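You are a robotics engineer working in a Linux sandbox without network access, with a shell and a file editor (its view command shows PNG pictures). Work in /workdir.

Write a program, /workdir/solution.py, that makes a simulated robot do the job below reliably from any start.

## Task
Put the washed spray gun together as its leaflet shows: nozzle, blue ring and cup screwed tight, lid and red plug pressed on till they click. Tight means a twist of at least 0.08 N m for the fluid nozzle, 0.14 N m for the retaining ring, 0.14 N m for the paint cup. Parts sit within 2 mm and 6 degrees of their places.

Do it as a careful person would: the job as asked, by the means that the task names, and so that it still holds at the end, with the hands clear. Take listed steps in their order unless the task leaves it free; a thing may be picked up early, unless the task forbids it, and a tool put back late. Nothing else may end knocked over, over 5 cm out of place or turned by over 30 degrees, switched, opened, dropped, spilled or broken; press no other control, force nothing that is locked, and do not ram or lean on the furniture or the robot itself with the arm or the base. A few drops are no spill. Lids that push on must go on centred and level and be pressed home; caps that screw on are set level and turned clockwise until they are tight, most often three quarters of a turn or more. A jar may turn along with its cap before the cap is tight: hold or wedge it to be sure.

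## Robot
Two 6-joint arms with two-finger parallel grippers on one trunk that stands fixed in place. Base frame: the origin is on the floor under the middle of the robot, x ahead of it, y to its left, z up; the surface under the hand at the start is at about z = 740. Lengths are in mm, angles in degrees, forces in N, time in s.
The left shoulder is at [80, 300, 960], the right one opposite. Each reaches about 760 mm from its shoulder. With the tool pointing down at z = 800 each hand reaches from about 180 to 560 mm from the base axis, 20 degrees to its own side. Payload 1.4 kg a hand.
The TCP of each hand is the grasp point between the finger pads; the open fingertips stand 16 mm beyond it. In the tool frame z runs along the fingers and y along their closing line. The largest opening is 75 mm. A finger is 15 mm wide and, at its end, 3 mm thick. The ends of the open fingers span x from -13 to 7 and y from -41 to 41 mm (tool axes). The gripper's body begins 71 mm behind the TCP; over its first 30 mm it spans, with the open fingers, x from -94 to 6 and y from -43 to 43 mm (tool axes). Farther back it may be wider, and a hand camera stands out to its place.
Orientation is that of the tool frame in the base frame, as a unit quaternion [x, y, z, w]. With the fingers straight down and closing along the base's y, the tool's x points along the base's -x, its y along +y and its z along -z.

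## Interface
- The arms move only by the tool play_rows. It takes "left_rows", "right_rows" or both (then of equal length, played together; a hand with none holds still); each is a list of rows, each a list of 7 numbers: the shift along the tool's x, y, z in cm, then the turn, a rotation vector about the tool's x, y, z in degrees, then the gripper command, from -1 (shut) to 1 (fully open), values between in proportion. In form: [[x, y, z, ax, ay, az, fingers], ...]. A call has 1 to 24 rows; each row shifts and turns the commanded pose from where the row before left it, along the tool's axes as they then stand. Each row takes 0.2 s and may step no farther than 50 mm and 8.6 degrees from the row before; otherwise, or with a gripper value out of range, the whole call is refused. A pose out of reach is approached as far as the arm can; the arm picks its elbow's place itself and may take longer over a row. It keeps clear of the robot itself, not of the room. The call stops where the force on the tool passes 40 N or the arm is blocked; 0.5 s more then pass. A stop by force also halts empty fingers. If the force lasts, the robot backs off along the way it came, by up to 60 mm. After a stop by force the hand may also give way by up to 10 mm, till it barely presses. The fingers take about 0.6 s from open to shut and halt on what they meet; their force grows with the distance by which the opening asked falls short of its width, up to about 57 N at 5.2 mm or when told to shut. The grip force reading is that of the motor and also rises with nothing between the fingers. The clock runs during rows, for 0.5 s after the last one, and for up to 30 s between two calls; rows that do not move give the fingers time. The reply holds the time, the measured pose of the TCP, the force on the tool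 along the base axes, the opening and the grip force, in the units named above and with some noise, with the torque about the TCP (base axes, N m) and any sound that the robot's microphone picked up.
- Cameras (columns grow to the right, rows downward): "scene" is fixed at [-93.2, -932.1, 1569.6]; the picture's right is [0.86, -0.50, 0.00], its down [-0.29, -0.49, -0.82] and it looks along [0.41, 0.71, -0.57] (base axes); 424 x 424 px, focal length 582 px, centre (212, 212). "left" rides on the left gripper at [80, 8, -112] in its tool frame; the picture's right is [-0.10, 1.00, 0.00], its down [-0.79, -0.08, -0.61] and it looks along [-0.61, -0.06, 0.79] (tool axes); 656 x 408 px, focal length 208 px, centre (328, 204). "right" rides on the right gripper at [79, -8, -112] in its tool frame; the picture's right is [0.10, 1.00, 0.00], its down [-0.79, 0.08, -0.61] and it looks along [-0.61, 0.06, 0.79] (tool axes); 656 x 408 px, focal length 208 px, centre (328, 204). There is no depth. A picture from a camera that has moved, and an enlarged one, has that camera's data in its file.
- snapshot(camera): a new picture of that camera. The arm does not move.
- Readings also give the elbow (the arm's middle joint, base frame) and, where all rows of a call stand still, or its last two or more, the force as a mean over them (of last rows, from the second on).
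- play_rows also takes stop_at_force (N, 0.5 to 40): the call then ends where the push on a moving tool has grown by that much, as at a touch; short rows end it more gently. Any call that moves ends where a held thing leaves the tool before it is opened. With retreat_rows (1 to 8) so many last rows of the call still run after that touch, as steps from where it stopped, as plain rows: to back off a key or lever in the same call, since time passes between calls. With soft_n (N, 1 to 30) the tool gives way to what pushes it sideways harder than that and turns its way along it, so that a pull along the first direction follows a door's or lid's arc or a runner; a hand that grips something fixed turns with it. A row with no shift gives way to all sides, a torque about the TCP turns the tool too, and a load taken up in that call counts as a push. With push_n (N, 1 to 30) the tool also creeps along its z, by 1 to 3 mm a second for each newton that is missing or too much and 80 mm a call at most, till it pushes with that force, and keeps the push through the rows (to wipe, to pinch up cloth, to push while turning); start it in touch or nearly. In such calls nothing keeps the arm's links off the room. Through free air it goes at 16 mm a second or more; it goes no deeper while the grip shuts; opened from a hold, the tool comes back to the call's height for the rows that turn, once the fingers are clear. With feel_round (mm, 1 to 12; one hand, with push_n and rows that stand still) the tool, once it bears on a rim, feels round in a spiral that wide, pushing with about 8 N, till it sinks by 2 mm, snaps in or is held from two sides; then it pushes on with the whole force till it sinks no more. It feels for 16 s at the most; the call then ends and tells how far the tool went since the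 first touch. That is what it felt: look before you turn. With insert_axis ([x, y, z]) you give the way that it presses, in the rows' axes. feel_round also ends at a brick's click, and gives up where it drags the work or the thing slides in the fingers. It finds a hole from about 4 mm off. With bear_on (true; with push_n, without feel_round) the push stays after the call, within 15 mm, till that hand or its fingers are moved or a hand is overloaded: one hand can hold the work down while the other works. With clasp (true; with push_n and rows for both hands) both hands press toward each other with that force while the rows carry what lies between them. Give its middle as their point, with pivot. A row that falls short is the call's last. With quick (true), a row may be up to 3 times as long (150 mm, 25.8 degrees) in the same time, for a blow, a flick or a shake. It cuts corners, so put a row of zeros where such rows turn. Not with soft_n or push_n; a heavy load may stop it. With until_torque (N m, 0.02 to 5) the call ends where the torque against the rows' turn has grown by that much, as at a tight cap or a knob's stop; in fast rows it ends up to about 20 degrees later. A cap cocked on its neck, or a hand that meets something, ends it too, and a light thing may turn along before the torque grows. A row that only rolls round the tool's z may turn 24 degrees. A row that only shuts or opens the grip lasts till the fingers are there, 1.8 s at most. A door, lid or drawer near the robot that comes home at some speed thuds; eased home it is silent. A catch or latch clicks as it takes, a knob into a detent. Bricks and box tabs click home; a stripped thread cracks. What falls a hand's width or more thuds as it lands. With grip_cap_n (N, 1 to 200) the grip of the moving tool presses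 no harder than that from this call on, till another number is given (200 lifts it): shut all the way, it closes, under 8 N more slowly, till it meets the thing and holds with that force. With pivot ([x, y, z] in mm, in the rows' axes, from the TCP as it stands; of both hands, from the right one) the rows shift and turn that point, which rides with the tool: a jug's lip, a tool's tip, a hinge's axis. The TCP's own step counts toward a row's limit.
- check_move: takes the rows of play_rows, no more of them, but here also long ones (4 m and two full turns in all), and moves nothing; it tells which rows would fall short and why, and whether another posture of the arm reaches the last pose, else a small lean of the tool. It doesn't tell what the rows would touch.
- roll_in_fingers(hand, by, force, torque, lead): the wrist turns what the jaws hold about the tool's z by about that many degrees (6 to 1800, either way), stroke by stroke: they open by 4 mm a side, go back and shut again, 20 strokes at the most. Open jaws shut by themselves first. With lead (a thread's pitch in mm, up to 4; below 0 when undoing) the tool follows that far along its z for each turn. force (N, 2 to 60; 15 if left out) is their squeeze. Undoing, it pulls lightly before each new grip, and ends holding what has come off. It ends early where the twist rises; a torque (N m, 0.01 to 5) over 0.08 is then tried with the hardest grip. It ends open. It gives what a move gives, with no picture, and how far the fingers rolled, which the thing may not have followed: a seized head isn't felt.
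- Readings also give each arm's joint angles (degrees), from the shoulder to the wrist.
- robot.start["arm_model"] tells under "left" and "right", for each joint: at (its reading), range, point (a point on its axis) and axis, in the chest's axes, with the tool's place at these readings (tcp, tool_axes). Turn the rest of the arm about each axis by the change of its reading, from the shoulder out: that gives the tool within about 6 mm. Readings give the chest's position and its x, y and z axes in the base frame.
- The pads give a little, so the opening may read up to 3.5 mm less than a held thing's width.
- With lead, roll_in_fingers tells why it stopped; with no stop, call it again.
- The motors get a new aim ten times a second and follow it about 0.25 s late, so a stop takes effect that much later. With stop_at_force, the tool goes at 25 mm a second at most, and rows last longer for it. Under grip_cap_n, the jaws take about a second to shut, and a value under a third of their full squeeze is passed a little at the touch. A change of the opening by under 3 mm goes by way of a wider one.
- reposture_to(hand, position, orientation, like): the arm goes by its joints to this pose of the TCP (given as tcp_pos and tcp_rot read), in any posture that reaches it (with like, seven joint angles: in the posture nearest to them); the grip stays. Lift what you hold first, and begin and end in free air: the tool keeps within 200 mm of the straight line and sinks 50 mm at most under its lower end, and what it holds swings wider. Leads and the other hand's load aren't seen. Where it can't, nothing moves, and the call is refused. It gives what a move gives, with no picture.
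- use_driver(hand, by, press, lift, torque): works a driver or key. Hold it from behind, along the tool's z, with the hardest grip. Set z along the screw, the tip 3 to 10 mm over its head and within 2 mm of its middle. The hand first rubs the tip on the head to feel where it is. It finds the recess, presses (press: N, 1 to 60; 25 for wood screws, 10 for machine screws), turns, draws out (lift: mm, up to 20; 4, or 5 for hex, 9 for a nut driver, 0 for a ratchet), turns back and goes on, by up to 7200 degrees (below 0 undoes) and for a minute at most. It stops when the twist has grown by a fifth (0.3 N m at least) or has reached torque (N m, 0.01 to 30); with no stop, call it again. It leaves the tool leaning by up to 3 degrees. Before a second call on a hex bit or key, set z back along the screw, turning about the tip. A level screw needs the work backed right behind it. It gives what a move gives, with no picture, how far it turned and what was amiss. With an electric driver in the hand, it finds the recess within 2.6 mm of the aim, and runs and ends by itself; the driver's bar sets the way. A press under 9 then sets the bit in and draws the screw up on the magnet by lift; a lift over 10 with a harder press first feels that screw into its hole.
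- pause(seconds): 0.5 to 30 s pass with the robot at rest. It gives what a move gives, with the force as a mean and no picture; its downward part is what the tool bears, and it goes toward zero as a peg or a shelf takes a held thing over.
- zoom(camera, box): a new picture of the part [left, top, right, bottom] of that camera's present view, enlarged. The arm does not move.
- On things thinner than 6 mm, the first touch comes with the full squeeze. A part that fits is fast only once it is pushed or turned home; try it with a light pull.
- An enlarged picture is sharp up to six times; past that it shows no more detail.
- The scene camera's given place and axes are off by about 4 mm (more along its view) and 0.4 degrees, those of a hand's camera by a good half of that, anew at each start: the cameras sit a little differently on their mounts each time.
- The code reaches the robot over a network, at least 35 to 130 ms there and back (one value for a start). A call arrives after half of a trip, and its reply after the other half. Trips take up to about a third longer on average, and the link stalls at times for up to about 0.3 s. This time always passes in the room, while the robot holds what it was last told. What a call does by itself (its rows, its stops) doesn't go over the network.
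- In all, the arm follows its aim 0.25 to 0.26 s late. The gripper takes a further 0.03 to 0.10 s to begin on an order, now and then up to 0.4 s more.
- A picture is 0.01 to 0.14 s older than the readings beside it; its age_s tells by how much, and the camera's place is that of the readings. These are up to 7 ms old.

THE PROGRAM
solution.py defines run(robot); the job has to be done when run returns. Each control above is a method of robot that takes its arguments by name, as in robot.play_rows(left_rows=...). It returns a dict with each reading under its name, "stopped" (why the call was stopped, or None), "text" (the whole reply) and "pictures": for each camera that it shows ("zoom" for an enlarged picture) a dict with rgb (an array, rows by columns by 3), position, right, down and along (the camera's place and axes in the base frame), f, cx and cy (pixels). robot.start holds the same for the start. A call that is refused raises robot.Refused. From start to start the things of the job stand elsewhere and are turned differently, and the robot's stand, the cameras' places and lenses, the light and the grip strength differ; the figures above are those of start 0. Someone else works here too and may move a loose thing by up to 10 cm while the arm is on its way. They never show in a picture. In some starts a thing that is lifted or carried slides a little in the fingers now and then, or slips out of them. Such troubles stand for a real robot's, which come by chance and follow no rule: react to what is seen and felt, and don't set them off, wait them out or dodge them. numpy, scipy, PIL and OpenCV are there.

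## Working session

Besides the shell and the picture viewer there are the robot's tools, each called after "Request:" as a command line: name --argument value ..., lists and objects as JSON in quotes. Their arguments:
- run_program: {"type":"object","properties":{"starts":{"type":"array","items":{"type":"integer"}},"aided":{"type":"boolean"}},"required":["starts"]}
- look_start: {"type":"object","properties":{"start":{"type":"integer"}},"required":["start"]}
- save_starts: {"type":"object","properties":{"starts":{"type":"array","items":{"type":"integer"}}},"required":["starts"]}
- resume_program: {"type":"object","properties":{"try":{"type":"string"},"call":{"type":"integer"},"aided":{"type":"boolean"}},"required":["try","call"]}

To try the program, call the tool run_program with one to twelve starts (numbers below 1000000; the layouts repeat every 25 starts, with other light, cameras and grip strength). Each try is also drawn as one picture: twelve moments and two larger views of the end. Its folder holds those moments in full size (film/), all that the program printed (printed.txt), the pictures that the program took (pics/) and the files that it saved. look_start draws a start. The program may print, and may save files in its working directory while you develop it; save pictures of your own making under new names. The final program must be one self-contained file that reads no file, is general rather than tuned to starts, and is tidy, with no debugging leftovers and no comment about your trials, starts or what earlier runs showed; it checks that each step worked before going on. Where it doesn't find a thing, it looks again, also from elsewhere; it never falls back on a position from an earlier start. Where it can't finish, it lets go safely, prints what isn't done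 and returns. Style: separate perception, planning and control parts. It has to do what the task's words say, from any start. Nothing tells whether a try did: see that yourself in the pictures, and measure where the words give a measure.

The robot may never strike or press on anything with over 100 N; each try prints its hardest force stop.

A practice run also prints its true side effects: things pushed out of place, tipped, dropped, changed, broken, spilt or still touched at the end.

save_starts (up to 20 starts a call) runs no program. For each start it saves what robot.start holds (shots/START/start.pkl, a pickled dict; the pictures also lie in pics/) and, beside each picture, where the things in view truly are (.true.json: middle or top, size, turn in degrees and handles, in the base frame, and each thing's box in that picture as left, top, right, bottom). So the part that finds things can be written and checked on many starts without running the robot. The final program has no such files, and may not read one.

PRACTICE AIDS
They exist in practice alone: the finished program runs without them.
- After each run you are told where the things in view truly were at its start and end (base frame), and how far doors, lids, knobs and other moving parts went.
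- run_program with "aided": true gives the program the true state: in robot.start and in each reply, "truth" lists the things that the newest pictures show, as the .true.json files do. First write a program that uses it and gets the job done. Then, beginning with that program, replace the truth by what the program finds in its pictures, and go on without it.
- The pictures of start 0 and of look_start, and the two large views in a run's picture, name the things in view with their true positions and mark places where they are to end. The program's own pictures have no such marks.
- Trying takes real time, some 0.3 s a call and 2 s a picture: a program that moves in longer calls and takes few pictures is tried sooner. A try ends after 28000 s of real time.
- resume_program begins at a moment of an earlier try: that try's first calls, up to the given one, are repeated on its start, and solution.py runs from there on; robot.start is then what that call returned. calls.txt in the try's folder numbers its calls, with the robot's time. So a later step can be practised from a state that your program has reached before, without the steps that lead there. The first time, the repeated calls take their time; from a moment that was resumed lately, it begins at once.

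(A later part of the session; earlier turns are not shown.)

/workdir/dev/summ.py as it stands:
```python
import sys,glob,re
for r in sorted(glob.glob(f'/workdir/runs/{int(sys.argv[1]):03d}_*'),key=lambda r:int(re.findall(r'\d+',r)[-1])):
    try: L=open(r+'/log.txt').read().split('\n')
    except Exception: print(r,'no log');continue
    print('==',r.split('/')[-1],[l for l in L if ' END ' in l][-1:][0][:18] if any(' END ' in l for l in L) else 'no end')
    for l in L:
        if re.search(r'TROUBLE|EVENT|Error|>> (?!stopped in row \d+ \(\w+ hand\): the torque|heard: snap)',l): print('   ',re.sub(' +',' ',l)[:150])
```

View /tmp/m.png

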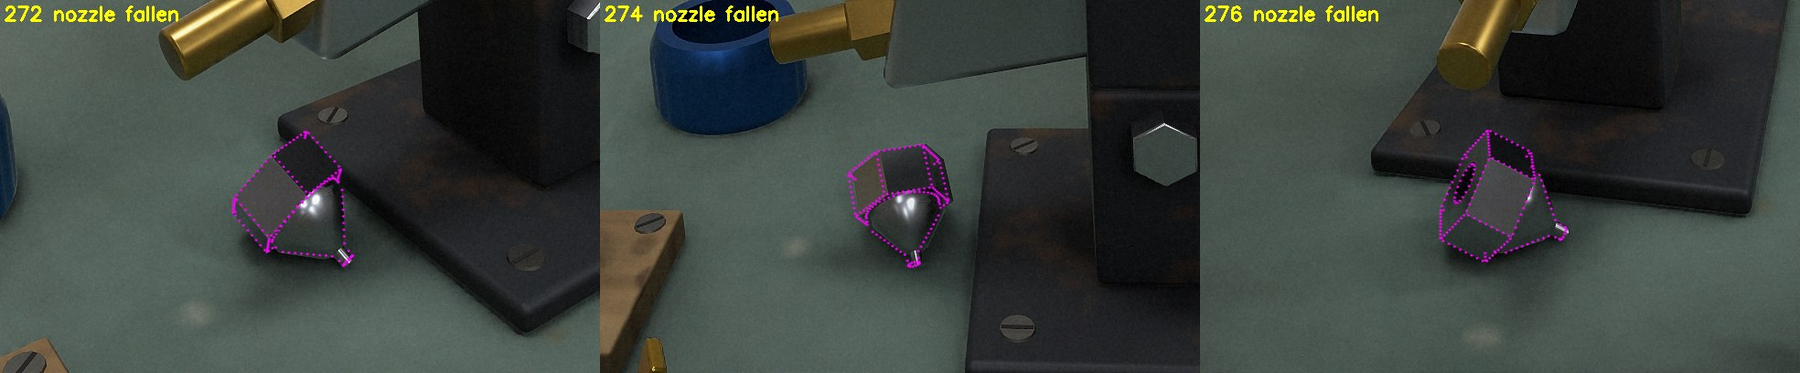

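```bash
cd /workdir && ls && wc -l src/* && python3 dev/summ.py 55
```

```text
build.sh
cache
dev
old
pics
runs
shots
solution.py
src
start0
   309 src/a_geom.py
   144 src/b_calib.py
    86 src/c_table.py
   331 src/d_fit.py
   140 src/e_parts.py
   167 src/f_survey.py
   111 src/g_close.py
    54 src/h_bench.py
   402 src/k_plan.py
   325 src/m_control.py
   258 src/n_scout.py
   396 src/o_fitter.py
   168 src/p_job.py
  2891 total
== 055_start131  739 END cpu 232 [
     76 >> right hand out of reach, approached as far as the arm can: row 11 (row 11: the arm would meet the robot's body; short by 8.0 mm and 1.0 degrees
     680 >> stopped in row 3 (right hand): it sank and bears again, or is held from two sides
== 055_start132  794 END cpu 239 [
     733 >> stopped in row 3 (right hand): it sank and bears again, or is held from two sides
== 055_start133  781 END cpu 529 [
     571 >> stopped in row 3 (right hand): it sank and bears again, or is held from two sides
== 055_start134  721 END cpu 243 [
     665 >> stopped in row 3 (right hand): it sank and bears again, or is held from two sides
== 055_start135  848 END cpu 293 [
     298 !! TROUBLE air cap the fingers do not get round the air cap
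     790 >> stopped in row 3 (right hand): it sank and bears again, or is held from two sides
== 055_start136  862 END cpu 249 [
     389 !! TROUBLE ring the fingers did not get the ring
     663 >> stopped in row 3 (right hand): it sank and bears again, or is held from two sides
     803 >> stopped in row 3 (right hand): it sank and bears again, or is held from two sides
     806 >> stopped in row 3 (right hand): it sank and bears again, or is held from two sides
== 055_start137  910 END cpu 299 [
     134 !! TROUBLE baffle the baffle is not where it was
     448 >> stopped in row 3 (left hand): it sank and bears again, or is held from two sides
     451 >> stopped in row 3 (left hand): it sank and bears again, or is held from two sides
     792 >> stopped in row 1 (right hand): the force on the tool changed by as much as was asked; the commanded pose now lies on the row's line, as far al
     817 >> stopped in row 1 (right hand): the force on the tool changed by as much as was asked; the commanded pose now lies on the row's line, as far al
     831 >> stopped in row 1 (right hand): the force on the tool changed by as much as was asked; the commanded pose now lies on the row's line, as far al
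     836 !! TROUBLE lid the lid does not go on
     854 >> stopped in row 3 (right hand): it sank and bears again, or is held from two sides
     858 >> stopped in row 3 (right hand): it sank and bears again, or is held from two sides
== 055_start138  748 END cpu 505 [
     553 >> stopped in row 3 (right hand): it sank and bears again, or is held from two sides
     694 >> stopped in row 3 (right hand): it sank and bears again, or is held from two sides
== 055_start139  834 END cpu 239 [
     360 >> stopped in row 1 (left hand): the force on the tool changed by as much as was asked; the commanded pose now lies on the row's line, as far alo
     620 >> stopped in row 3 (right hand): it sank and bears again, or is held from two sides
     779 >> stopped in row 3 (right hand): it sank and bears again, or is held from two sides
== 055_start141  741 END cpu 1194 
     199 EVENT slip ['']
     199 >> heard: thud
     199 >> stopped in row 10 (left hand): the held thing left the tool
     199 !! TROUBLE nozzle the part slipped out of the fingers
     276 !! TROUBLE nozzle no hand can take it
     367 !! TROUBLE nozzle no hand can take it
     442 !! TROUBLE nozzle no hand can take it
     517 !! TROUBLE nozzle no hand can take it
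     642 >> stopped in row 3 (left hand): the force on the tool changed by as much as was asked; the commanded pose now lies on the row's line, as far alo
     643 >> stopped in row 4 (left hand): the force on the tool changed by as much as was asked; the commanded pose now lies on the row's line, as far alo
     644 >> stopped in row 3 (left hand): the force on the tool changed by as much as was asked; the commanded pose now lies on the row's line, as far alo
     644 !! TROUBLE nozzle something is in the hand's way
     645 EVENT slip ['']
     645 >> stopped in row 3 (left hand): the held thing left the tool
     729 >> stopped in row 5 (left hand): the force on the tool changed by as much as was asked; the commanded pose now lies on the row's line, as far alo
     730 >> stopped in row 4 (left hand): the force on the tool changed by as much as was asked; the commanded pose now lies on the row's line, as far alo
     731 >> stopped in row 5 (left hand): the force on the tool changed by as much as was asked; the commanded pose now lies on the row's line, as far alo
     731 !! TROUBLE nozzle something is in the hand's way
     732 !! TROUBLE nozzle there is no free way
     733 >> stops so far: 1, the hardest at 40 N
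     733 >> stopped in row 6 (left hand): the force on the tool passed its limit at 40 N (the readings are from after the stop)
     734 >> stops so far: 1, the hardest at 40 N
     735 >> stops so far: 1, the hardest at 40 N
     736 >> stops so far: 1, the hardest at 40 N
     737 >> stops so far: 1, the hardest at 40 N
     738 >> stops so far: 1, the hardest at 40 N
     739 >> stops so far: 1, the hardest at 40 N
     740 >> stops so far: 1, the hardest at 40 N
     741 >> stops so far: 1, the hardest at 40 N
== 055_start142  827 END cpu 244 [
     628 >> stopped in row 3 (right hand): it sank and bears again, or is held from two sides
== 055_start215  882 END cpu 282 [
     413 >> stopped in row 3 (left hand): it sank and bears again, or is held from two sides
     744 !! TROUBLE lid the lid is not where it was
     829 >> stopped in row 3 (right hand): it sank and bears again, or is held from two sides
```

```bash
cd /workdir && cat src/k_plan.py
```

```text
# =====================================================================================
# Planning: what is in the way
# =====================================================================================

@dataclass
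class Obstacle:
    """A box, or with `round` a cylinder about its z, grown by `pad`."""
    pose: Pose
    half: tuple
    pad: float = 0.0
    round: bool = False


def rod(a, b, radius):
    along = unit(np.subtract(b, a) + 1e-6)
    across = unit(np.cross(along, [0.6, 0.48, 0.64]))
    axes = np.array([across, np.cross(along, across), along]).T
    return Obstacle(Pose(np.add(a, b) / 2, axes), (0, 0, np.linalg.norm(np.subtract(b, a)) / 2), radius)


def drum(frame, radius, low, high):
    return Obstacle(frame @ upright([0, 0, (low + high) / 2]), (radius, radius, (high - low) / 2), round=True)


def block(frame, x, y, z):
    return Obstacle(frame @ upright(np.mean([x, y, z], axis=1)), np.ptp([x, y, z], axis=1) / 2)


class Room:
    """A set of obstacles that tells the distance to the nearest."""

    def __init__(self, obstacles):
        self.places = np.array([o.pose.p for o in obstacles])[:, None]
        self.axes = np.array([o.pose.R for o in obstacles])
        self.halves = np.array([o.half for o in obstacles], float)[:, None]
        self.pads = np.array([o.pad for o in obstacles])[:, None]
        self.round = np.array([o.round for o in obstacles])

    def distance(self, points):
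        local = np.abs((points - self.places) @ self.axes)
        local[self.round, :, 0] = np.hypot(local[self.round, :, 0], local[self.round, :, 1])
        local[self.round, :, 1] = 0
        beyond = local - self.halves
        return (np.linalg.norm(np.maximum(beyond, 0), axis=2) + np.minimum(beyond.max(2), 0) - self.pads).min(0)


def gun_obstacles(gun):
    """gun: the frame at the top of the head, with x toward the handle."""
    aside, height = INLET_FROM_HEAD
    inlet = gun @ upright([-aside, 0, height])
    handle = gun @ Pose(np.array([71.5, 0, -112.5]), turn([0, 14.4, 0]))
    rods = [((128, 0, -125), (148, 0, -130), 8), ((15, 0, -52), (92, 0, -65), 10), ((-15, 0, -76), (-aside, 0, -76), 11),
            ((0, -28, -103), (0, 28, -103), 11)]
    return ([drum(gun, 7, -21, 0), drum(gun, 18, -145, -20.7), drum(inlet, 7, -13, 0), drum(inlet, 11, -35, -12),
             block(handle, (-59, 59), (-12, 12), (-16, 16)),
             block(gun, (50, 90), (-28, 28), (-181, -96)), block(gun, (-32, 112), (-42, 42), (-181, -174))]
            + [rod(gun.out(a), gun.out(b), radius) for a, b, radius in rods])


def body_obstacle(body):
    return drum(body.pose, body.shape.radius, body.shape.bottom, body.shape.top)


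CAMERA_BALL = (np.array([75.0, 0.0, -121.0]), 25.0)


def arm_obstacles(arm, q):
    """One arm as it stands in the way of the other, with the berth that the robot keeps between them."""
    tool, joints = arm.model.tool(q), arm.model.joints(q)
    wide = arm.opening / 2
    solids = [rod(joints[1], joints[2], 50), rod(joints[2], joints[3], 45), rod(joints[3], joints[4], 42),
              rod(joints[4], tool.out([-44, 0, -110]), 42), block(tool, (-94, 8), (-wide - 40, wide + 40), (-101, -50)),
              block(tool, (-60, 7), (-wide - 25, wide + 25), (-50, -20)),
              block(tool, (-25, 7), (-wide - 10, wide + 10), (-20, 16)),
              rod(tool.out([0, 0, -120]), tool.out(CAMERA_BALL[0]), CAMERA_BALL[1] + 8)]
    return [replace(solid, pad=solid.pad + 25) for solid in solids]


def strung(a, b, count):
    return np.linspace(np.array(a, float), np.array(b, float), count)


def finger_points(opening):
    """Points on the edges of the fingers, in the tool frame."""
    edges = [strung(a, b, 5) for solid in hand_solids(opening)[:4] for a, b in zip(solid[:4], solid[4:])]
    return np.vstack(edges)


def root_points(opening):
    """Points all over the backs of the fingers, where these grow thick, in the tool frame."""
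    backs = [strung(strung(solid[2], solid[3], 6), strung(solid[6], solid[7], 6), 9)[2:] for solid in hand_solids(opening)[2:4]]
    return np.reshape(backs, (-1, 3))


def bulk_balls(model, q):
    """Balls that cover the arm and the hand, but for the fingers."""
    tool, joints = model.tool(q), model.joints(q)
    plate = [(x, y, -85) for x in (-80, -44, -8) for y in (-31, 0, 31)]
    groups = [(tool.out(plate), 22), (tool.out(strung((10, 0, -120), (60, 0, -120), 3)), 18),
              (tool.out([CAMERA_BALL[0]]), CAMERA_BALL[1]), (strung(tool.out([-44, 0, -120]), joints[4], 3), 40),
              (strung(joints[4], joints[3], 3), 42), (strung(joints[3], joints[2], 7), 45)]
    return np.vstack([g for g, _ in groups]), np.concatenate([np.full(len(g), radius) for g, radius in groups])


def load_points(body):
    """Points round a held body, in its pose's parent frame."""
    angles = np.radians(np.arange(0, 360, 30))
    heights = np.linspace(0, body.shape.top, 4)
    return body.pose.out([(body.shape.radius * np.cos(a), body.shape.radius * np.sin(a), z) for a in angles for z in heights])


# =====================================================================================
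# Planning: grasps, viewpoints and paths
# =====================================================================================

FINGER_GAP = 6.0        # between each open finger and the part, where there is room
LEANS = range(5, 56, 5)


@dataclass
class Grasp:
    """A way to take a part."""
    body: Body          # the part, as it was seen
    pose: Pose          # of the tool on it
    width: float
    opening: float
    lift: np.ndarray    # the way from there into free air
    put: float = 0.0    # the hand's heading at the gun
    span: tuple = ()    # the headings that it can have there; none if the grasp only serves to move the part

    def on(self, body):
        """The tool's pose on the part as it is seen now."""
        if body.lies:
            twist = wrap(bearing(body.axis) - bearing(self.body.axis)) * (not body.on_head)
        else:
            twist = wrap(body.yaw - self.body.yaw, 60) * (body.shape.period == 60)
        return self.pose.turned(UP * twist, self.body.middle).shifted(body.middle - self.body.middle)


def grasp_pose(part, foot, heading, lean):
    """The tool's pose that holds the upright part, whose lowest point is at foot, between the fingertips."""
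    axes = tool_axes(heading, lean)
    short = np.interp(lean, (12, 37, 60, 85), (5, 0, 0, -5))
    return Pose(foot + part.pinch * UP - short * level_way(heading) - axes @ FINGER_CORNER, axes)


def kept_over(floor, pose):
    """The tool's pose, raised as far as its fingers need to clear the floor."""
    return pose.shifted(UP * max(floor + 1 - pose.out(finger_points(0))[:, 2].min(), 0))


def fitting_holds(part, body, facing, lean):
    """Poses of the tool in which it holds the part so that this stands upright when the hand has that lean."""
    if body.lies:
        headings = [bearing(body.axis)]
    else:
        headings = facing + (wrap(body.yaw - facing, 60) + np.array([-60, 0, 60]) if part.by_flats else np.arange(-110, 111, 10))
    poses = [grasp_pose(part, body.pose.p, heading, lean).turned(swing(UP, body.axis), body.pose.p) for heading in headings]
    return [kept_over(body.lowest, pose) for pose in poses] if body.lies else poses


def standing_holds(part, body, facing):
    """Holds that serve to move a standing part; the fingers may stop short of its middle.

    Each is: the tool's pose, the width that the fingers shut to, how much wider they have to open, and a cost.
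    """
    high, width = replace(part, pinch=part.highest_pinch), 2 * part.shape.radius if part.by_flats else part.width
    leans, headings, holds = (0, 15, 30, 40, 45, 50, 53, 56, 58), facing + np.arange(-110, 111, 10), []
    for lean, heading, short in itertools.product(leans, headings, (0, 0.07, 0.14, 0.2)):
        pose = grasp_pose(high, body.pose.p - short * width * level_way(heading), heading, lean)
        holds.append((pose.turned(swing(UP, body.axis), body.pose.p), width, 0, 10 * short))
    return holds


def lying_holds(part, body, facing):
    """Such holds for a part that has fallen over; the fingers may take it by its ends, or askew and turn it as they shut."""
    length, waist = part.shape.top, body.pose.out([0, 0, part.waist])
    if body.on_head:
        ways = [(heading, waist, part.width, 0, 0) for heading in facing + np.arange(-100, 101, 20)]
    else:
        ways = [(bearing(body.axis) + way + askew, waist, part.width, 20 * np.tan(abs(askew) * RAD), abs(askew) / 12)
                for way in (0, 180) for askew in (0, -13, 13, -26, 26, -39, 39)]
        ways += [(bearing(body.axis) + way, body.middle, length, 0, 1) for way in (90, -90) if length < 60]
    holds = []
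    for (heading, point, width, more, cost), lean in itertools.product(ways, (-42, -34, *range(-20, 31, 10), 37, 43, 50)):
        axes = tool_axes(heading, lean)
        pose = kept_over(body.lowest, Pose(point - axes @ [0, 0, 11], axes))
        holds.append((pose, width, more, cost + 3 * (body.on_head and lean > -30)))
    return holds


def free_spots(bench, name, shoulder):
    """Places on the table with room round them for a hand and the named part, the handiest first."""
    spots = np.array([(x, y, bench.table + 5) for x in range(350, 601, 30) for y in range(-360, 361, 30)])
    room = Room(bench.things(name)).distance(spots)
    merit = np.minimum(room, 80) - 0.2 * np.abs(np.linalg.norm((spots - shoulder)[:, :2], axis=1) - 400)
    return [spots[n] - 5 * UP for n in np.argsort(-merit) if room[n] > 40][:6]


class Planner:
    """Judges the poses of one arm among obstacles."""
    BERTH = 16.0        # kept on the way

    def __init__(self, arm, obstacles, tried=()):
        self.arm, self.model, self.room = arm, arm.model, Room(obstacles)
        self.shoulder, self.opening, self.load = arm.chain.shoulder, arm.opening, arm.load
        self.tried = tried      # poses of the tool in grasps that came to nothing

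    def angles(self, pose):
        """Joint angles for a pose, or None."""
        facing = self.facing(pose.p)
        q = self.model.motor_angles(pose, np.array([-facing, 25, 90, 30, 90, 0.6 * wrap(tool_heading(pose) - facing)]))
        return q if q is not None and self.arm.chain.margin(q) > 3 and self.model.bend(q) > 32 else None

    def clearances(self, q, opening, load=None, graze=0.0):
        """How far the fingers, with what they hold, and the rest of the arm stay from everything.

        The ends of the fingers count as `graze` higher than they are, where they are meant to come near what is below.
        """
        tool = self.model.tool(q)
        tips = tool.out(finger_points(opening) if load is None else np.vstack([finger_points(opening), load_points(load)]))
        tips[:, 2] = np.maximum(tips[:, 2], tips[:, 2].min() + graze)
        centres, radii = bulk_balls(self.model, q)
        gaps = self.room.distance(np.vstack([tips, centres]))
        return gaps[:len(tips)].min(), (gaps[len(tips):] - radii).min()

    def clearance(self, q):
        return min(self.clearances(q, self.opening, self.load))

    def cost(self, pose, opening, tip_room=6.0):
        """Low for a pose well within reach and well clear; infinite for one that cannot be had."""
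        q = self.angles(pose)
        if q is None:
            return np.inf
        tips, bulk = self.clearances(q, opening, graze=4.0)
        if tips < tip_room / 3 or bulk < 4:
            return np.inf
        tight = [1 - self.arm.chain.margin(q) / 20, 1 - (self.model.bend(q) - 32) / 30, 1 - tips / tip_room, 1 - bulk / 25]
        return float((np.maximum(tight, 0) ** 2).sum())

    def facing(self, point):
        return bearing(point - self.shoulder)

    def is_free(self, start, goal):
        """Whether the straight way between two postures keeps its berth, or near its ends what they have."""
        tools = [self.arm.chain.pose(q) for q in (start, goal)]
        length = np.linalg.norm(tools[1].p - tools[0].p) + 3 * np.abs(goal - start).max()
        first, last = (min(gap, 0.7 * gap) for gap in map(self.clearance, (start, goal)))
        shares = np.linspace(0, 1, int(length / 20) + 3)[1:-1]
        berths = np.minimum(first + 0.06 * shares * length, last + 0.06 * (1 - shares) * length).clip(max=self.BERTH)
        return all(self.clearance(start + t * (goal - start)) >= berth for t, berth in zip(shares, berths))

    def path(self, goal, start=None):
        """Joint angles to pass on a free way to the goal, ending with it; or None."""
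        ends = [self.arm.q if start is None else start, goal]
        if any(end is None for end in ends) or self.clearance(goal) < 1:
            return None
        if self.is_free(*ends):
            return [goal]
        stops = np.array(ends + [self.rest_angles()] + [q for end in ends for q in self.retreats(end)])
        lengths = np.abs(stops[:, None] - stops).max(2) + 5
        is_free = functools.lru_cache(None)(lambda a, b: self.is_free(stops[a], stops[b]))
        while (onward := dijkstra(lengths, indices=1, return_predecessors=True)[1])[0] >= 0:
            way = [0]
            while way[-1] != 1:
                way.append(onward[way[-1]])
            blocked = next((leg for leg in zip(way, way[1:]) if not is_free(*sorted(leg))), None)
            if blocked is None:
                return list(stops[way[1:]])
            lengths[blocked] = lengths[blocked[::-1]] = np.inf
        return None

    def retreats(self, q):
        """Postures that lead away from this one: small steps toward more room while it is tight, then free air around."""
        def shifted(shifts):
            tool = self.model.tool(q)
            return [near for near in (self.angles(tool.shifted(shift)) for shift in shifts) if near is not None]

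        def merit(near):
            return min(self.clearance(near), 2 * self.BERTH) + 0.1 * self.model.tool(near).p[2]
        steps, facing = [], self.facing(self.model.tool(q).p)
        while self.clearance(q) < self.BERTH + 4 and len(steps) < 8:
            around = [UP * up + level_way(way) * 12 for up in (0, 20) for way in range(0, 360, 45)] + [20 * UP]
            best = max((near for near in shifted(around) if self.is_free(q, near)), key=merit, default=q)
            if merit(best) < merit(q) + 0.5:
                break
            steps.append(q := best)
        backs = ((0, 0), (25, 0), (70, 0), (130, 0), (70, 50), (70, -50), (70, 90), (70, -90))
        shifts = [UP * up - far * level_way(facing + aside) for up in (20, 55, 110, 180, 260) for far, aside in backs]
        return steps + [far for far in shifted(shifts) if self.clearance(far) > self.BERTH]

    def paces(self, path):
        """How far the tool may go in a row on each leg of a path; the arm cuts corners, so less where it is tight."""
        gaps = np.array([self.clearance(q) for q in [self.arm.q] + path])
        return np.clip(2.5 * np.minimum(gaps[1:], gaps[:-1]), 15, 40)

    def leads_out(self, grasp):
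        """Whether there is a free way between this grasp and the open, even with the part between the open fingers."""
        loaded = copy.copy(self)
        loaded.opening, loaded.load = grasp.opening, Body(grasp.body.shape, grasp.pose.inverse() @ grasp.body.pose)
        return loaded.path(self.rest_angles(), self.angles(grasp.pose.shifted(grasp.lift))) is not None

    def rest_angles(self):
        side = SIDE[self.arm.hand]
        return self.angles(Pose(np.array([300, side * 340, 1000.0]), tool_axes(side * 5, 30)))

    def blockage(self, eye, body):
        """Zero where the eye has a free sight of the body; it grows as obstacles come between."""
        way = unit(eye - body.middle)
        line = strung(body.middle + way * (body.shape.reach + 20), eye - way * 50, 20)
        return max(0.0, 1 - self.room.distance(line).min() / min(body.shape.radius + 6, 20))

    def viewpoint(self, point, headings, elevations, distances, dislike):
        """Joint angles from which the camera sees the point below its fingers, or None. dislike: a cost for its place."""
        best, best_cost = None, np.inf
        for heading, elevation, distance in itertools.product(headings, elevations, distances):
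            eye = point - distance * (level_way(heading) * np.cos(elevation * RAD) - UP * np.sin(elevation * RAD))
            for below in (22, 32, 12):
                cost = dislike(eye) + distance / 500 + abs(below - 22) / 100
                if cost < best_cost:
                    axes = tool_axes(heading, 52.4 - elevation + below)
                    pose = Pose(eye - axes @ self.model.mount().p, axes)
                    cost += self.cost(pose, self.opening, tip_room=40)
                    if cost < best_cost:
                        best, best_cost = pose, cost
        return None if best is None else self.angles(best)

    def turning_span(self, part, foot, lean, rise):
        """The widest run of headings in which the hand can hold the part at this place and rise from it, and the cost of each."""
        headings = self.facing(foot) + np.arange(-70, 71, 10)
        poses = [grasp_pose(part, foot, heading, lean) for heading in headings]
        opening = part.width + 2 * FINGER_GAP
        costs = np.array([np.inf if self.angles(pose.shifted(rise * UP)) is None else self.cost(pose, opening) for pose in poses])
        runs = [list(run) for good, run in itertools.groupby(range(len(costs)), lambda n: costs[n] < 0.45) if good]
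        run = max(runs, key=len, default=[])
        return headings[run], costs[run]

    def best_turning(self, part, foot, rise):
        """The lean at which the hand can turn the part farthest at this place, and the lowest and highest heading; or None."""
        spans = [(lean, self.turning_span(part, foot, lean, rise)[0]) for lean in LEANS]
        lean, span = max(spans, key=lambda pair: min(len(pair[1]), 14) - abs(pair[0] - 28) / 15)
        return (lean, span[0], span[-1]) if len(span) > 3 else None

    def approach(self, body, pose, width, gap, more=0.0):
        """The cost of taking the body in this pose and lifting it clear, and the grasp; or None."""
        opening, heading = width + more + 2 * gap, tool_heading(pose)
        cost = self.cost(pose, opening, gap) + (wrap(heading - self.facing(pose.p)) / 200) ** 2
        rise, back = 2 * body.middle[2] - body.lowest + 25 - pose.out(FINGER_CORNER)[2], -level_way(heading)
        lifts = [rise * UP, rise * (UP + 0.6 * back), 18 * UP + (body.shape.radius + 35) * back]
        for rank, lift in enumerate(lifts if np.isfinite(cost) else ()):
            worst = max(self.cost(pose.shifted(lift * share), opening, gap) for share in (0.25, 0.5, 1))
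            if np.isfinite(worst):
                cost += min(self.blockage(pose.out(self.model.mount().p) + lift / 2, body), 1)
                cost += max(1 - self.room.distance(pose.out(root_points(opening))).min() / 12, 0) ** 2
                cost += sum(0.4 for other in self.tried if np.linalg.norm(rotvec(other.R @ pose.R.T)) < 15)
                return cost + worst / 2 + 0.15 * rank ** 2, Grasp(body, pose, width, opening, lift)
        return None

    def best_first(self, takes):
        """Of these (cost, grasp), the best few that the hand can get to."""
        return filter(self.leads_out, [grasp for _, grasp in sorted(takes, key=lambda take: take[0])[:8]])

    def fitting_grasp(self, part, body, seat, rise, yaw, gap):
        """The best way to take the part and bring it to a seat, or None. yaw: how it should stand there, or None."""
        found = []
        for lean in range(50, 96, 5) if body.lies else LEANS:
            holds = fitting_holds(part, body, self.facing(body.middle), lean)
            takes = [self.approach(body, pose, part.width, gap) for pose in holds]
            span, costs = self.turning_span(part, seat, lean, rise) if any(takes) else ((), ())
            if len(span) < (3 if part.fit == "screw" else 1):
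                continue
            middle = (span[0] + span[-1]) / 2
            for cost, grasp in filter(None, takes):
                wanted = middle
                if yaw is not None and not body.lies:
                    wanted += wrap(tool_heading(grasp.pose) + yaw - body.yaw - middle, 180)
                put = float(np.clip(wanted, span[0], span[-1]))
                cost += ((lean - 30) / 50) ** 2 + np.interp(put, span, costs)
                cost += ((put - middle) / 70) ** 2 + (put != wanted) + max(0, 1 - np.ptp(span) / 70)
                found.append((cost, replace(grasp, put=put, span=(span[0], span[-1]))))
        return next(self.best_first(found), None)

    def moving_grasps(self, part, body, gap):
        """The ways to take the part that only serve to move it, the best first."""
        holds = (lying_holds if body.lies else standing_holds)(part, body, self.facing(body.middle))
        return self.best_first([(take[0] + cost, take[1]) for pose, width, more, cost in holds
                                if (take := self.approach(body, pose, width, gap, more))])

    def new_places(self, grasp, spots):
        """The same grasp at those spots where the hand can leave the part. One on its head is laid on its side if it can be."""
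        body, pose, ahead = grasp.body, grasp.pose, level_way(tool_heading(grasp.pose))
        if body.on_head and pose.R[:, 2] @ ahead < -0.5:
            body, pose = body.turned(swing(body.axis, ahead)), pose.turned(swing(body.axis, ahead), body.middle)
        heading = bearing(body.axis) if body.lies and not body.on_head else tool_heading(pose)
        lowest = body.lowest + pose.p[2] - kept_over(body.lowest, pose).p[2]
        for spot, aside in itertools.product(spots, (0, 40, -40, 80, -80, 105, -105)):
            twist, shift = UP * wrap(self.facing(spot) + aside - heading), spot - [*body.middle[:2], lowest]
            there = pose.turned(twist, body.middle).shifted(shift)
            if take := self.approach(body.turned(twist).shifted(shift), there, grasp.width, FINGER_GAP):
                yield take[1]
```

```bash
cd /workdir && cat src/o_fitter.py
```

```text
# =====================================================================================
# Control: fitting a part
# =====================================================================================

class Fitter:
    """One hand's work on one part, from the table to its seat on the gun."""
    HARD_GRIP = 45.0
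    THREAD_TURNS = 3.0

    def __init__(self, mover, scout, bench, part):
        self.mover, self.scout, self.bench, self.part = mover, scout, bench, part
        self.arm, self.grasp = mover.nearest_first(self.seat)[0], None
        self.tried = []         # the tool's pose in each grasp so far
        self.origin = None      # the grasp as it was made on the table
        self.at_gun = False     # whether the hand has brought the part over its place
        self.turned = 0.0       # how far the part has been screwed on

    @property
    def holds(self):
        return self.arm.load is not None

    @property
    def seat(self):
        return self.bench.over_place(self.part, self.part.seat)

    @property
    def hover(self):
        """A height at which the part is well clear of the gun."""
        return self.bench.stack(self.part.place, self.part.name).shape.top + 22

    @property
    def opening(self):
        """Of the fingers round the part at the gun."""
        return self.part.width + 2 * FINGER_GAP

    def planner(self, arm):
        return Planner(arm, self.bench.obstacles(self.part.name), self.tried)

    # ---- taking

    def way_to_gun(self, body):
        """A hand and its grasp, with which the part can be taken from there to the gun; or None."""
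        bench, part = self.bench, PARTS[self.part.name]
        self.part = part = replace(part, pinch=max(part.pinch, bench.table + 1 - body.lowest))
        yaw = bearing(bench.gun.R[:, 0]) if part.lined_up else None
        for arm, gap in itertools.product(self.mover.nearest_first(body.middle), (FINGER_GAP, 3.5)):
            if grasp := self.planner(arm).fitting_grasp(part, body, self.seat, self.hover - part.seat, yaw, gap):
                return arm, grasp
        return None

    def way_to_move(self, body):
        """A hand, its grasp, and that grasp at a handier place, at best one from which the part can go to the gun; or None."""
        first = None
        for gap, arm in itertools.product((FINGER_GAP, 3.5, 2.0), self.mover.nearest_first(body.middle)):
            planner, spots = self.planner(arm), free_spots(self.bench, self.part.name, arm.chain.shoulder)
            for grasp in itertools.islice(planner.moving_grasps(self.part, body, gap), 3):
                for place in itertools.islice(planner.new_places(grasp, spots), 7):
                    first = first or (arm, grasp, place)
                    if self.way_to_gun(place.body):
                        return arm, grasp, place
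        return first

    def bars(self, name):
        """Whether this part, once it is on the gun, will leave the hands too little room to take that loose one."""
        bench, shape, body = self.bench, self.part.shape, self.bench.loose[name]
        tall = self.part.seat + shape.top >= self.hover + 10
        if name == self.part.name or not tall or np.hypot(*(body.middle - self.seat)[:2]) > 150:
            return False
        obstacles = bench.obstacles(name) + [replace(body_obstacle(Body(shape, upright(self.seat))), pad=8.0)]
        return not any(any(Planner(arm, obstacles).moving_grasps(PARTS[name], body, FINGER_GAP)) for arm in self.mover.arms)

    def move_aside(self):
        """Lays the loose part down in a handier place."""
        move = self.way_to_move(self.bench.loose[self.part.name])
        if move is None:
            raise Trouble("no hand can take it")
        self.pick(*move[:2])
        self.lay_down(move[2])
        if not self.scout.find_again(self.part.name):
            raise Trouble("it is not where it was laid")

    def reach_down(self, goal, lift):
        """Brings the open fingers from free air round the part."""
        self.arm.go_line(goal.shifted(lift))
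        self.arm.feel_way(goal.shifted(unit(lift) * 3))
        if np.linalg.norm(self.arm.settle(goal, across=0.8)) > 3:
            raise Trouble(f"the fingers do not get round the {self.part.name}")

    def spot(self, span):
        """The loose part as the hand sees it now, or None; as it was last seen, if it is hidden from there."""
        body = self.bench.loose[self.part.name]
        if in_sight(self.arm.wide_view(), load_points(body), self.bench.bodies(self.part.name)).mean() < 0.5:
            return body
        fit = self.scout.spot(self.arm.picture_of(body.middle, body.shape.reach + span + 4), self.part, body, span)
        if fit:
            self.bench.loose[self.part.name] = fit.body
        return fit and fit.body

    def pick(self, arm, grasp):
        """Takes the loose part, after a look from above it and another from between the fingers, and lifts it."""
        self.arm, self.grasp = arm, grasp
        self.tried.append(grasp.pose)
        self.mover.rest(self.mover.other(arm))
        arm.set_opening(grasp.opening)
        self.mover.travel(arm, grasp.pose.shifted(grasp.lift))
        body = self.spot(8)
        if body is None:
            raise Trouble(f"the {self.part.name} is not where it was")
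        self.reach_down(grasp.on(body), grasp.lift)
        body = self.spot(2) or body
        arm.settle(grasp.on(body), across=0.8)
        arm.take(replace(self.part, width=grasp.width), body)
        del self.bench.loose[self.part.name]
        self.origin = replace(grasp, pose=arm.tool)
        straight_up = in_holder(self.part, body, self.bench.table)
        arm.feel_way(arm.raised(16) if straight_up else arm.tool.shifted(16 * unit(grasp.lift) + UP))
        above = self.origin.pose.shifted(grasp.lift + UP * 16)
        if self.mover.planner(arm).clearance(arm.angles_for(above)) > 2:     # else it lay under something
            arm.go_line(above, 60)

    def lay_down(self, place):
        """Leaves the held part on the table, about as this grasp has it."""
        arm, above = self.arm, place.pose.shifted(UP * min(place.lift[2] / 2, 20))
        arm.model.trim, self.at_gun = np.zeros(3), False
        self.mover.travel(arm, place.pose.shifted(place.lift))
        arm.go_line(above, 40)
        arm.settle(above, across=1.0, height=2.0)
        arm.touch_down(place.pose.shifted(-4 * UP))
        self.bench.loose[self.part.name] = straightened(arm.held)
        arm.set_opening(place.opening)
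        arm.go_line(arm.tool.shifted(place.lift), 40)

    def put_away(self):
        """Leaves the held part where it was taken from, or else at a free spot."""
        spots = free_spots(self.bench, self.part.name, self.arm.chain.shoulder)
        place = self.origin or next(self.planner(self.arm).new_places(self.grasp, spots), None)
        if place is None:
            raise Trouble(f"there is no place for the {self.part.name}")
        self.lay_down(place)

    def abandon(self):
        """Lowers the held part onto whatever is below it, and lets go."""
        arm = self.arm
        for _ in range(3):
            arm.go_line(arm.tool.shifted(UP * (self.bench.table - arm.held.lowest)), 25, free=False, stop_at_force=8)
        arm.set_opening(self.grasp.opening)
        arm.lift(40)

    def grip_fitted(self):
        """Takes hold of the part where it stands on the gun."""
        _, low, high = self.reach_fitted()
        body = self.bench.fitted[self.part.name]
        self.arm.take(self.part, body)
        self.grasp = Grasp(body, self.arm.tool, self.part.width, self.opening, 50 * UP, (low + high) / 2, (low, high))
        self.origin = None

    def take_off(self):
        """Takes the part from the gun again."""
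        if self.turned:
            self.strokes(self.turned + 60)
        self.grip_fitted()
        if self.part.fit == "press":
            self.arm.squeeze(self.HARD_GRIP)
        self.arm.go_line(self.arm.raised(self.hover - 16 - self.height), 15, free=False, stop_at_force=25)
        if self.height < self.part.rest + 5:
            self.withdraw()
            raise Trouble(f"the {self.part.name} does not come off")
        del self.bench.fitted[self.part.name]
        self.turned, self.at_gun = 0.0, True

    # ---- setting on

    def holding(self, height):
        """The tool's pose in which the held part stands upright at this height over its place."""
        tool, held = self.arm.tool, self.arm.held
        level = swing(held.axis, UP)
        tool = tool.turned(level, held.pose.p)
        heading = self.grasp.put
        if self.part.lined_up:
            wanted = tool_heading(tool) + self.bench.out_of_line(held.turned(level))
            heading = np.clip(heading + wrap(wanted - heading, 180), *self.grasp.span)
        tool = tool.turned(UP * wrap(heading - tool_heading(tool)), held.pose.p)
        return tool.shifted(self.bench.over_place(self.part, height) - held.pose.p)

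    @property
    def height(self):
        return self.bench.bearings(self.part, self.arm.held)[1] + self.arm.give

    def bring(self):
        """Carries the held part to just over its place, and finds how it lies in the fingers."""
        self.mover.travel(self.arm, self.holding(self.hover))
        self.scout.post_watcher(self.arm, self.bench.over_place(self.part, self.hover - 22))
        self.scout.find_held(self.arm, self.part)
        self.at_gun = True
        self.arm.settle(self.holding(self.hover - 16), self.arm.load.pose.p, across=1.0, height=2.0)

    def line_up(self, height):
        """Holds the part over its place till the cameras agree that it is."""
        for _ in range(3):
            self.arm.settle(self.holding(height), self.arm.load.pose.p)
            self.scout.find_held(self.arm, self.part)
            aside, _, tilt = self.bench.bearings(self.part, self.arm.held)
            if aside < 1.3 and tilt < 2:
                return

    def lower(self):
        """Lowers the part to where it rests, feeling round where it meets a rim."""
        part = self.part
        for _ in range(3):
            self.arm.touch_down(self.holding(part.rest - 2.5 * (part.pinch > 0)))
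            jam = self.height
            if jam < part.rest + min(3.2, 0.55 * (part.entry - part.rest)):
                return
            self.arm.feel_in(8 if part.fit == "press" else 5)
            if self.height > jam - 1.5:
                return

    def set_on(self):
        """Gets the held part down to where it rests on the gun."""
        arm, part = self.arm, self.part
        for _ in range(3):
            self.line_up(part.entry + 3)
            self.lower()
            self.scout.find_held(arm, part)
            aside, reached, tilt = self.bench.bearings(part, arm.held)
            if aside < 3.5 and reached < part.rest + 2.2 and tilt < (20 if part.fit == "set" else 5) and not arm.thudded:
                return
            arm.go_line(arm.raised(self.hover - 16 - reached), 20, free=False, stop_at_force=20)
            if arm.thudded:
                raise Trouble("something has fallen")
            self.scout.find_held(arm, part)
        raise Trouble(f"the {part.name} does not go on")

    def press_home(self):
        """Presses till the part clicks, and eases off without ever pulling."""
        arm, top = self.arm, self.arm.tool
        arm.squeeze(self.HARD_GRIP)
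        depth = max(arm.force[2], 0) / 2
        while not arm.clicked and arm.force[2] < 28 and depth < 25:
            depth += 2
            arm.follow([top.shifted(-UP * depth)], free=False, rest=2)
        while arm.force[2] > 13 and depth > 0:
            depth -= 1.5
            arm.follow([top.shifted(-UP * depth)], free=False)

    def withdraw(self):
        """Opens the fingers and lifts them off the gun."""
        arm = self.arm
        arm.set_opening(self.opening)
        stack = self.bench.stack(self.part.place)
        arm.lift(stack.pose.p[2] + stack.shape.top + 20 - arm.tool.out(FINGER_CORNER)[2])

    def note_fitted(self, height, yaw):
        """Notes the part as standing upright on the gun."""
        place = self.bench.over_place(self.part, np.clip(height, self.part.seat, self.part.rest))
        self.bench.fitted[self.part.name] = Body(self.part.shape, upright(place, yaw))
        self.at_gun = False

    def let_go(self, height):
        """Leaves the held part on the gun, where it should now stand at this height."""
        self.note_fitted(height, self.arm.held.yaw)
        self.withdraw()

    def put_on(self):
        """Gets the held part onto the gun, and lets go of it."""
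        part = self.part
        self.bring()
        self.arm.clicked = self.arm.thudded = False
        self.set_on()
        if part.fit == "press":
            self.press_home()
        else:
            self.arm.ease_off()
        if part.fit == "screw":
            self.start_thread()
        self.let_go(part.rest if part.fit == "screw" else part.seat)
        if self.arm.thudded:
            self.at_gun = True
            raise Trouble("something has fallen")

    def fasten(self):
        """Screws the part tight, or presses it again if it has not clicked. Returns whether it is fast."""
        if self.part.fit == "screw":
            return self.strokes(-5 * 360)
        if self.part.fit == "press" and not self.arm.clicked:
            self.grip_fitted()
            self.press_home()
            self.let_go(self.part.seat)
        return self.part.fit == "set" or self.arm.clicked

    # ---- turning

    def start_thread(self):
        """The first stroke, in the grip that brought the part."""
        self.mover.rest(self.mover.other(self.arm))
        start = self.holding(self.part.rest - 1.5)
        angle = self.grasp.span[0] - tool_heading(start)
        self.arm.go_round(start, self.arm.held.pose.p, angle, free=False, until_torque=self.part.torque)
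        self.turned = max(tool_heading(start) - tool_heading(self.arm.tool), 0.0)
        self.arm.ease_off()

    def reach_fitted(self):
        """Brings the open fingers of the hand that can best turn the fitted part round it.

        Returns the lean of that hand, and the lowest and highest heading that it can have.
        """
        bench, part = self.bench, self.part
        lift = UP * (bench.stack(part.place).shape.top + 20 - part.seat - part.pinch)
        for arm in self.mover.nearest_first(self.seat):
            if turning := self.planner(arm).best_turning(part, self.seat, lift[2]):
                break
        else:
            raise Trouble(f"there is no room to turn the {part.name}")
        self.arm, (lean, low, high) = arm, turning
        self.mover.rest(self.mover.other(arm))
        arm.set_opening(self.opening)
        self.mover.travel(arm, grasp_pose(part, self.seat, (low + high) / 2, lean).shifted(lift))
        bench.fitted[part.name] = body = self.look()
        if bench.bearings(part, body)[1] < part.rest + 2:
            self.note_fitted(bench.bearings(part, body)[1], body.yaw)
        self.mover.rest(self.mover.other(arm))
        foot, middle = bench.fitted[part.name].pose.p, (low + high) / 2
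        heading = middle + part.by_flats * wrap(body.yaw - middle, 60)
        self.reach_down(grasp_pose(part, foot, heading, lean), lift + self.seat - foot)
        return turning

    def strokes(self, angle):
        """Turns the part where it stands on the gun by this angle (clockwise if negative), stroke by stroke.

        Ends early where a screwed part resists in two strokes running, and returns whether it did.
        """
        lean, low, high = self.reach_fitted()
        arm, part = self.arm, self.part
        way, end, resisted = np.sign(angle), tool_heading(arm.tool), 0
        while angle * way > 0.5 and resisted < 2:
            body = self.bench.fitted[part.name]
            stroke = min(angle * way, high - low)
            start = (low + high) / 2 - way * stroke / 2
            start += part.by_flats * way * ((way * (body.yaw - start) + 5) % 60 - 5)
            pose = grasp_pose(part, body.pose.p, start, lean)
            arm.go_round(grasp_pose(part, body.pose.p, end, lean), body.pose.p, start - end, step=8)
            arm.settle(pose, across=1.0, height=1.2)
            asked = np.clip(start + way * stroke, low, high) - start
            turned, resists = self.stroke(pose, body, asked, gently=resisted > 0)
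            resisted = (resisted + 1 if abs(turned) < 30 else 1) if resists else 0
            angle, end = angle - (way * max(way * turned, 20) if part.fit == "screw" else angle), start + turned
        self.withdraw()
        self.mover.travel(arm, arm.tool.turned(UP * ((low + high) / 2 - tool_heading(arm.tool)), self.seat))
        return resisted == 2

    def stroke(self, pose, body, angle, gently):
        """Grips the part in this pose, turns it and lets go. Returns how far the hand turned, and whether the part resisted."""
        arm, part = self.arm, self.part
        screwed, height = part.fit == "screw", self.bench.bearings(part, body)[1]
        lead = screwed * (part.rest - part.seat) / self.THREAD_TURNS / 360
        arm.grip_part(part, self.HARD_GRIP if screwed else part.squeeze)
        before = tool_heading(arm.tool)
        stopped = arm.go_round(pose, body.pose.p, angle, -lead * angle, step=3 if gently else 6, free=False,
                               until_torque=(part.torque or 0.3) * (2 if angle > 0 else 1))
        turned = wrap(tool_heading(arm.tool) - before)
        self.turned = max(self.turned - screwed * turned, 0.0)
        arm.set_opening(self.opening)
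        self.note_fitted(height + lead * turned, tool_heading(arm.tool) if part.by_flats else body.yaw + turned)
        return turned, "torque" in (stopped or "")

    # ---- checking

    def look(self, good=lambda body: True):
        """The part as it stands on the gun; seen from another side too, if it seems amiss."""
        seen = None
        for apart in (60, 40, 80):
            seen = self.scout.find_fitted(self.arm, self.part, apart) or seen
            if seen and good(seen):
                break
        if seen is None:
            raise Missing(self.part.name)
        return seen

    def sits(self, body):
        """Whether a body is where the part should end."""
        part = self.part
        aside, height, tilt = self.bench.bearings(part, body)
        proud = 0.9 * (part.rest - part.seat) if part.fit == "press" else 1.7
        return aside < 2.6 and -1.7 < height - part.seat < proud and tilt < 4.5

    def is_seated(self):
        """Looks whether the part sits as it should, and notes how it stands."""
        part, body = self.part, self.look(self.sits)
        self.bench.fitted[part.name] = body
        if self.sits(body):
            loosely = part.fit == "set" and self.bench.bearings(part, body)[0] > 0.8
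            x, y, _ = body.pose.p if loosely else self.seat
            self.bench.fitted[part.name] = Body(part.shape, upright([x, y, self.seat[2]], body.yaw))
        return self.sits(body)
```

```bash
cd /workdir && cat src/p_job.py
```

```text
# =====================================================================================
# The job
# =====================================================================================

class Job:
    """Fits the parts in the leaflet's order, and deals with what goes wrong on the way."""

    def __init__(self, robot):
        self.bench = Bench(table=740.0)
        self.mover = Mover(robot, self.bench)
        self.scout = Scout(self.mover, self.bench)
        self.done = []

    def fitter(self, name):
        return Fitter(self.mover, self.scout, self.bench, PARTS[name])

    @property
    def to_do(self):
        return [name for name in PARTS if name not in self.done]

    def carry_out(self):
        """Does as much of the job as can be done, and prints what is left."""
        for attempt in range(4):
            if not self.bench.places:
                self.try_to("look over the bench", self.scout.survey, attempt)
        for _ in range(len(PARTS) + 4):     # a part that has come off again is fitted anew
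            if not (self.bench.places and self.to_do and self.fit(self.to_do[0])):
                break
        if self.to_do:
            print("Not fitted:", ", ".join(self.to_do))
        else:
            self.try_to("line up the air cap", self.line_up_cap, 3.5)
        self.try_to("take the hands away", self.clear_hands)

    def fit(self, name):
        """Fits a part, after moving aside those that it would bar. Returns whether the job can go on."""
        fitter = self.fitter(name)
        for other in list(filter(fitter.bars, self.bench.loose)):
            self.keep_trying("move", self.make_way, self.fitter(other), 3)
        self.keep_trying("fit", self.mount, fitter, 8)
        return self.to_do[:1] != [name]

    def try_to(self, what, step, *arguments):
        """Returns whether the step worked, and says why if not."""
        try:
            step(*arguments)
            return True
        except Exception as mishap:
            print(f"Could not {what}: {mishap}")
            return False

    def keep_trying(self, verb, step, fitter, attempts):
        """Tries a step with the fitter's part till it works or an earlier part has to be redone. Ends with the hand empty."""
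        name, done = fitter.part.name, list(self.done)
        for attempt in range(attempts):
            if self.done != done or self.try_to(f"{verb} the {name}", step, fitter, attempt):
                break
            afresh = attempt % 2 == 1 or attempt == attempts - 1
            self.try_to("get clear", self.recover, fitter, afresh)
            if afresh and fitter.holds:
                self.try_to(f"set the {name} down", fitter.abandon)

    def make_way(self, fitter, attempt):
        if fitter.holds:
            raise Trouble("the hand is not free")
        self.locate(fitter, attempt)
        fitter.move_aside()

    def mount(self, fitter, attempt):
        """Takes the part from wherever it is to its seat."""
        name = fitter.part.name
        if not fitter.holds and name not in self.bench.fitted:
            self.fetch(fitter, attempt)
        if fitter.holds:
            fitter.put_on()
        try:
            if name == "ring":
                self.line_up_cap(2.0)
            if not (fitter.fasten() and fitter.is_seated()):
                fitter.take_off()
                raise Trouble("it did not get to its seat")
            if name in ("air cap", "ring"):
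                self.line_up_cap(2.0)
        except Missing as missing:
            if missing.name == name:
                del self.bench.fitted[name]
            raise
        self.done.append(name)

    def locate(self, fitter, attempt):
        """Sees to it that a loose part and those near it are where the bench has them."""
        bench, name = self.bench, fitter.part.name
        if name not in bench.loose or not self.scout.all_in_place(bench.loose[name].pose.p):
            self.scout.survey(attempt)
        if name not in bench.loose:
            fitter.at_gun = True
            raise Trouble("it is not to be seen")

    def fetch(self, fitter, attempt):
        """Gets the part into a hand. One that no hand can take to the gun as it rests is laid elsewhere first."""
        self.locate(fitter, attempt)
        for _ in range(4):
            if way := fitter.way_to_gun(self.bench.loose[fitter.part.name]):
                return fitter.pick(*way)
            fitter.move_aside()
        raise Trouble("no hand can take it to the gun")

    def line_up_cap(self, within):
        """Turns the air cap till its horns are in line with the gun."""
        fitter = self.fitter("air cap")
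        fitter.part = replace(fitter.part, pinch=14)
        for _ in range(5):
            self.scout.face_gun(fitter.arm, fitter.seat)
            if not fitter.is_seated():
                raise Trouble("the air cap is not seated")
            angle = self.bench.out_of_line(self.bench.fitted["air cap"])
            if abs(angle) < within:
                return
            fitter.strokes(angle)
            within += 0.4
        raise Trouble("the air cap does not stay in line")

    def clear_hands(self):
        for arm in self.mover.arms:
            if self.mover.planner(arm).clearance(arm.q) < 10 or arm.grip == -1:
                arm.set_opening(arm.opening + 10)
                arm.lift(40)
        for arm in self.mover.arms:
            self.mover.rest(arm)

    def recover(self, fitter, afresh):
        """After trouble: gets the hands into free air, and forgets what may no longer be so. afresh: a held part is put away."""
        arm, part, at_gun = fitter.arm, fitter.part, fitter.at_gun
        if fitter.holds:
            if self.mover.planner(arm).clearance(arm.q) < 10:
                arm.lift(25, 20)
            self.mover.rest(self.mover.other(arm))
            if fitter.grasp.span and not afresh and not arm.thudded:
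                return
            fitter.put_away()
        self.bench.loose.pop(part.name, None)
        if fitter.at_gun:       # it may have fallen onto its place
            fitter.note_fitted(part.rest, 0.0)
            self.clear_hands()
            self.scout.face_gun(arm, fitter.seat)
            if not self.scout.find_fitted(arm, part, surely=True):
                del self.bench.fitted[part.name]
        self.clear_hands()
        beneath = [name for name in self.done if PARTS[name].place == part.place]
        if at_gun and beneath and part.name not in self.bench.fitted:
            self.check_again(beneath[-1])

    def check_again(self, name):
        """Takes a part off the list of those done, if it no longer sits as it should."""
        fitter = self.fitter(name)
        self.scout.face_gun(fitter.arm, fitter.seat)
        try:
            if fitter.is_seated():
                return
        except Missing:
            del self.bench.fitted[name]
        self.done.remove(name)


def run(robot):
    Job(robot).carry_out()
```

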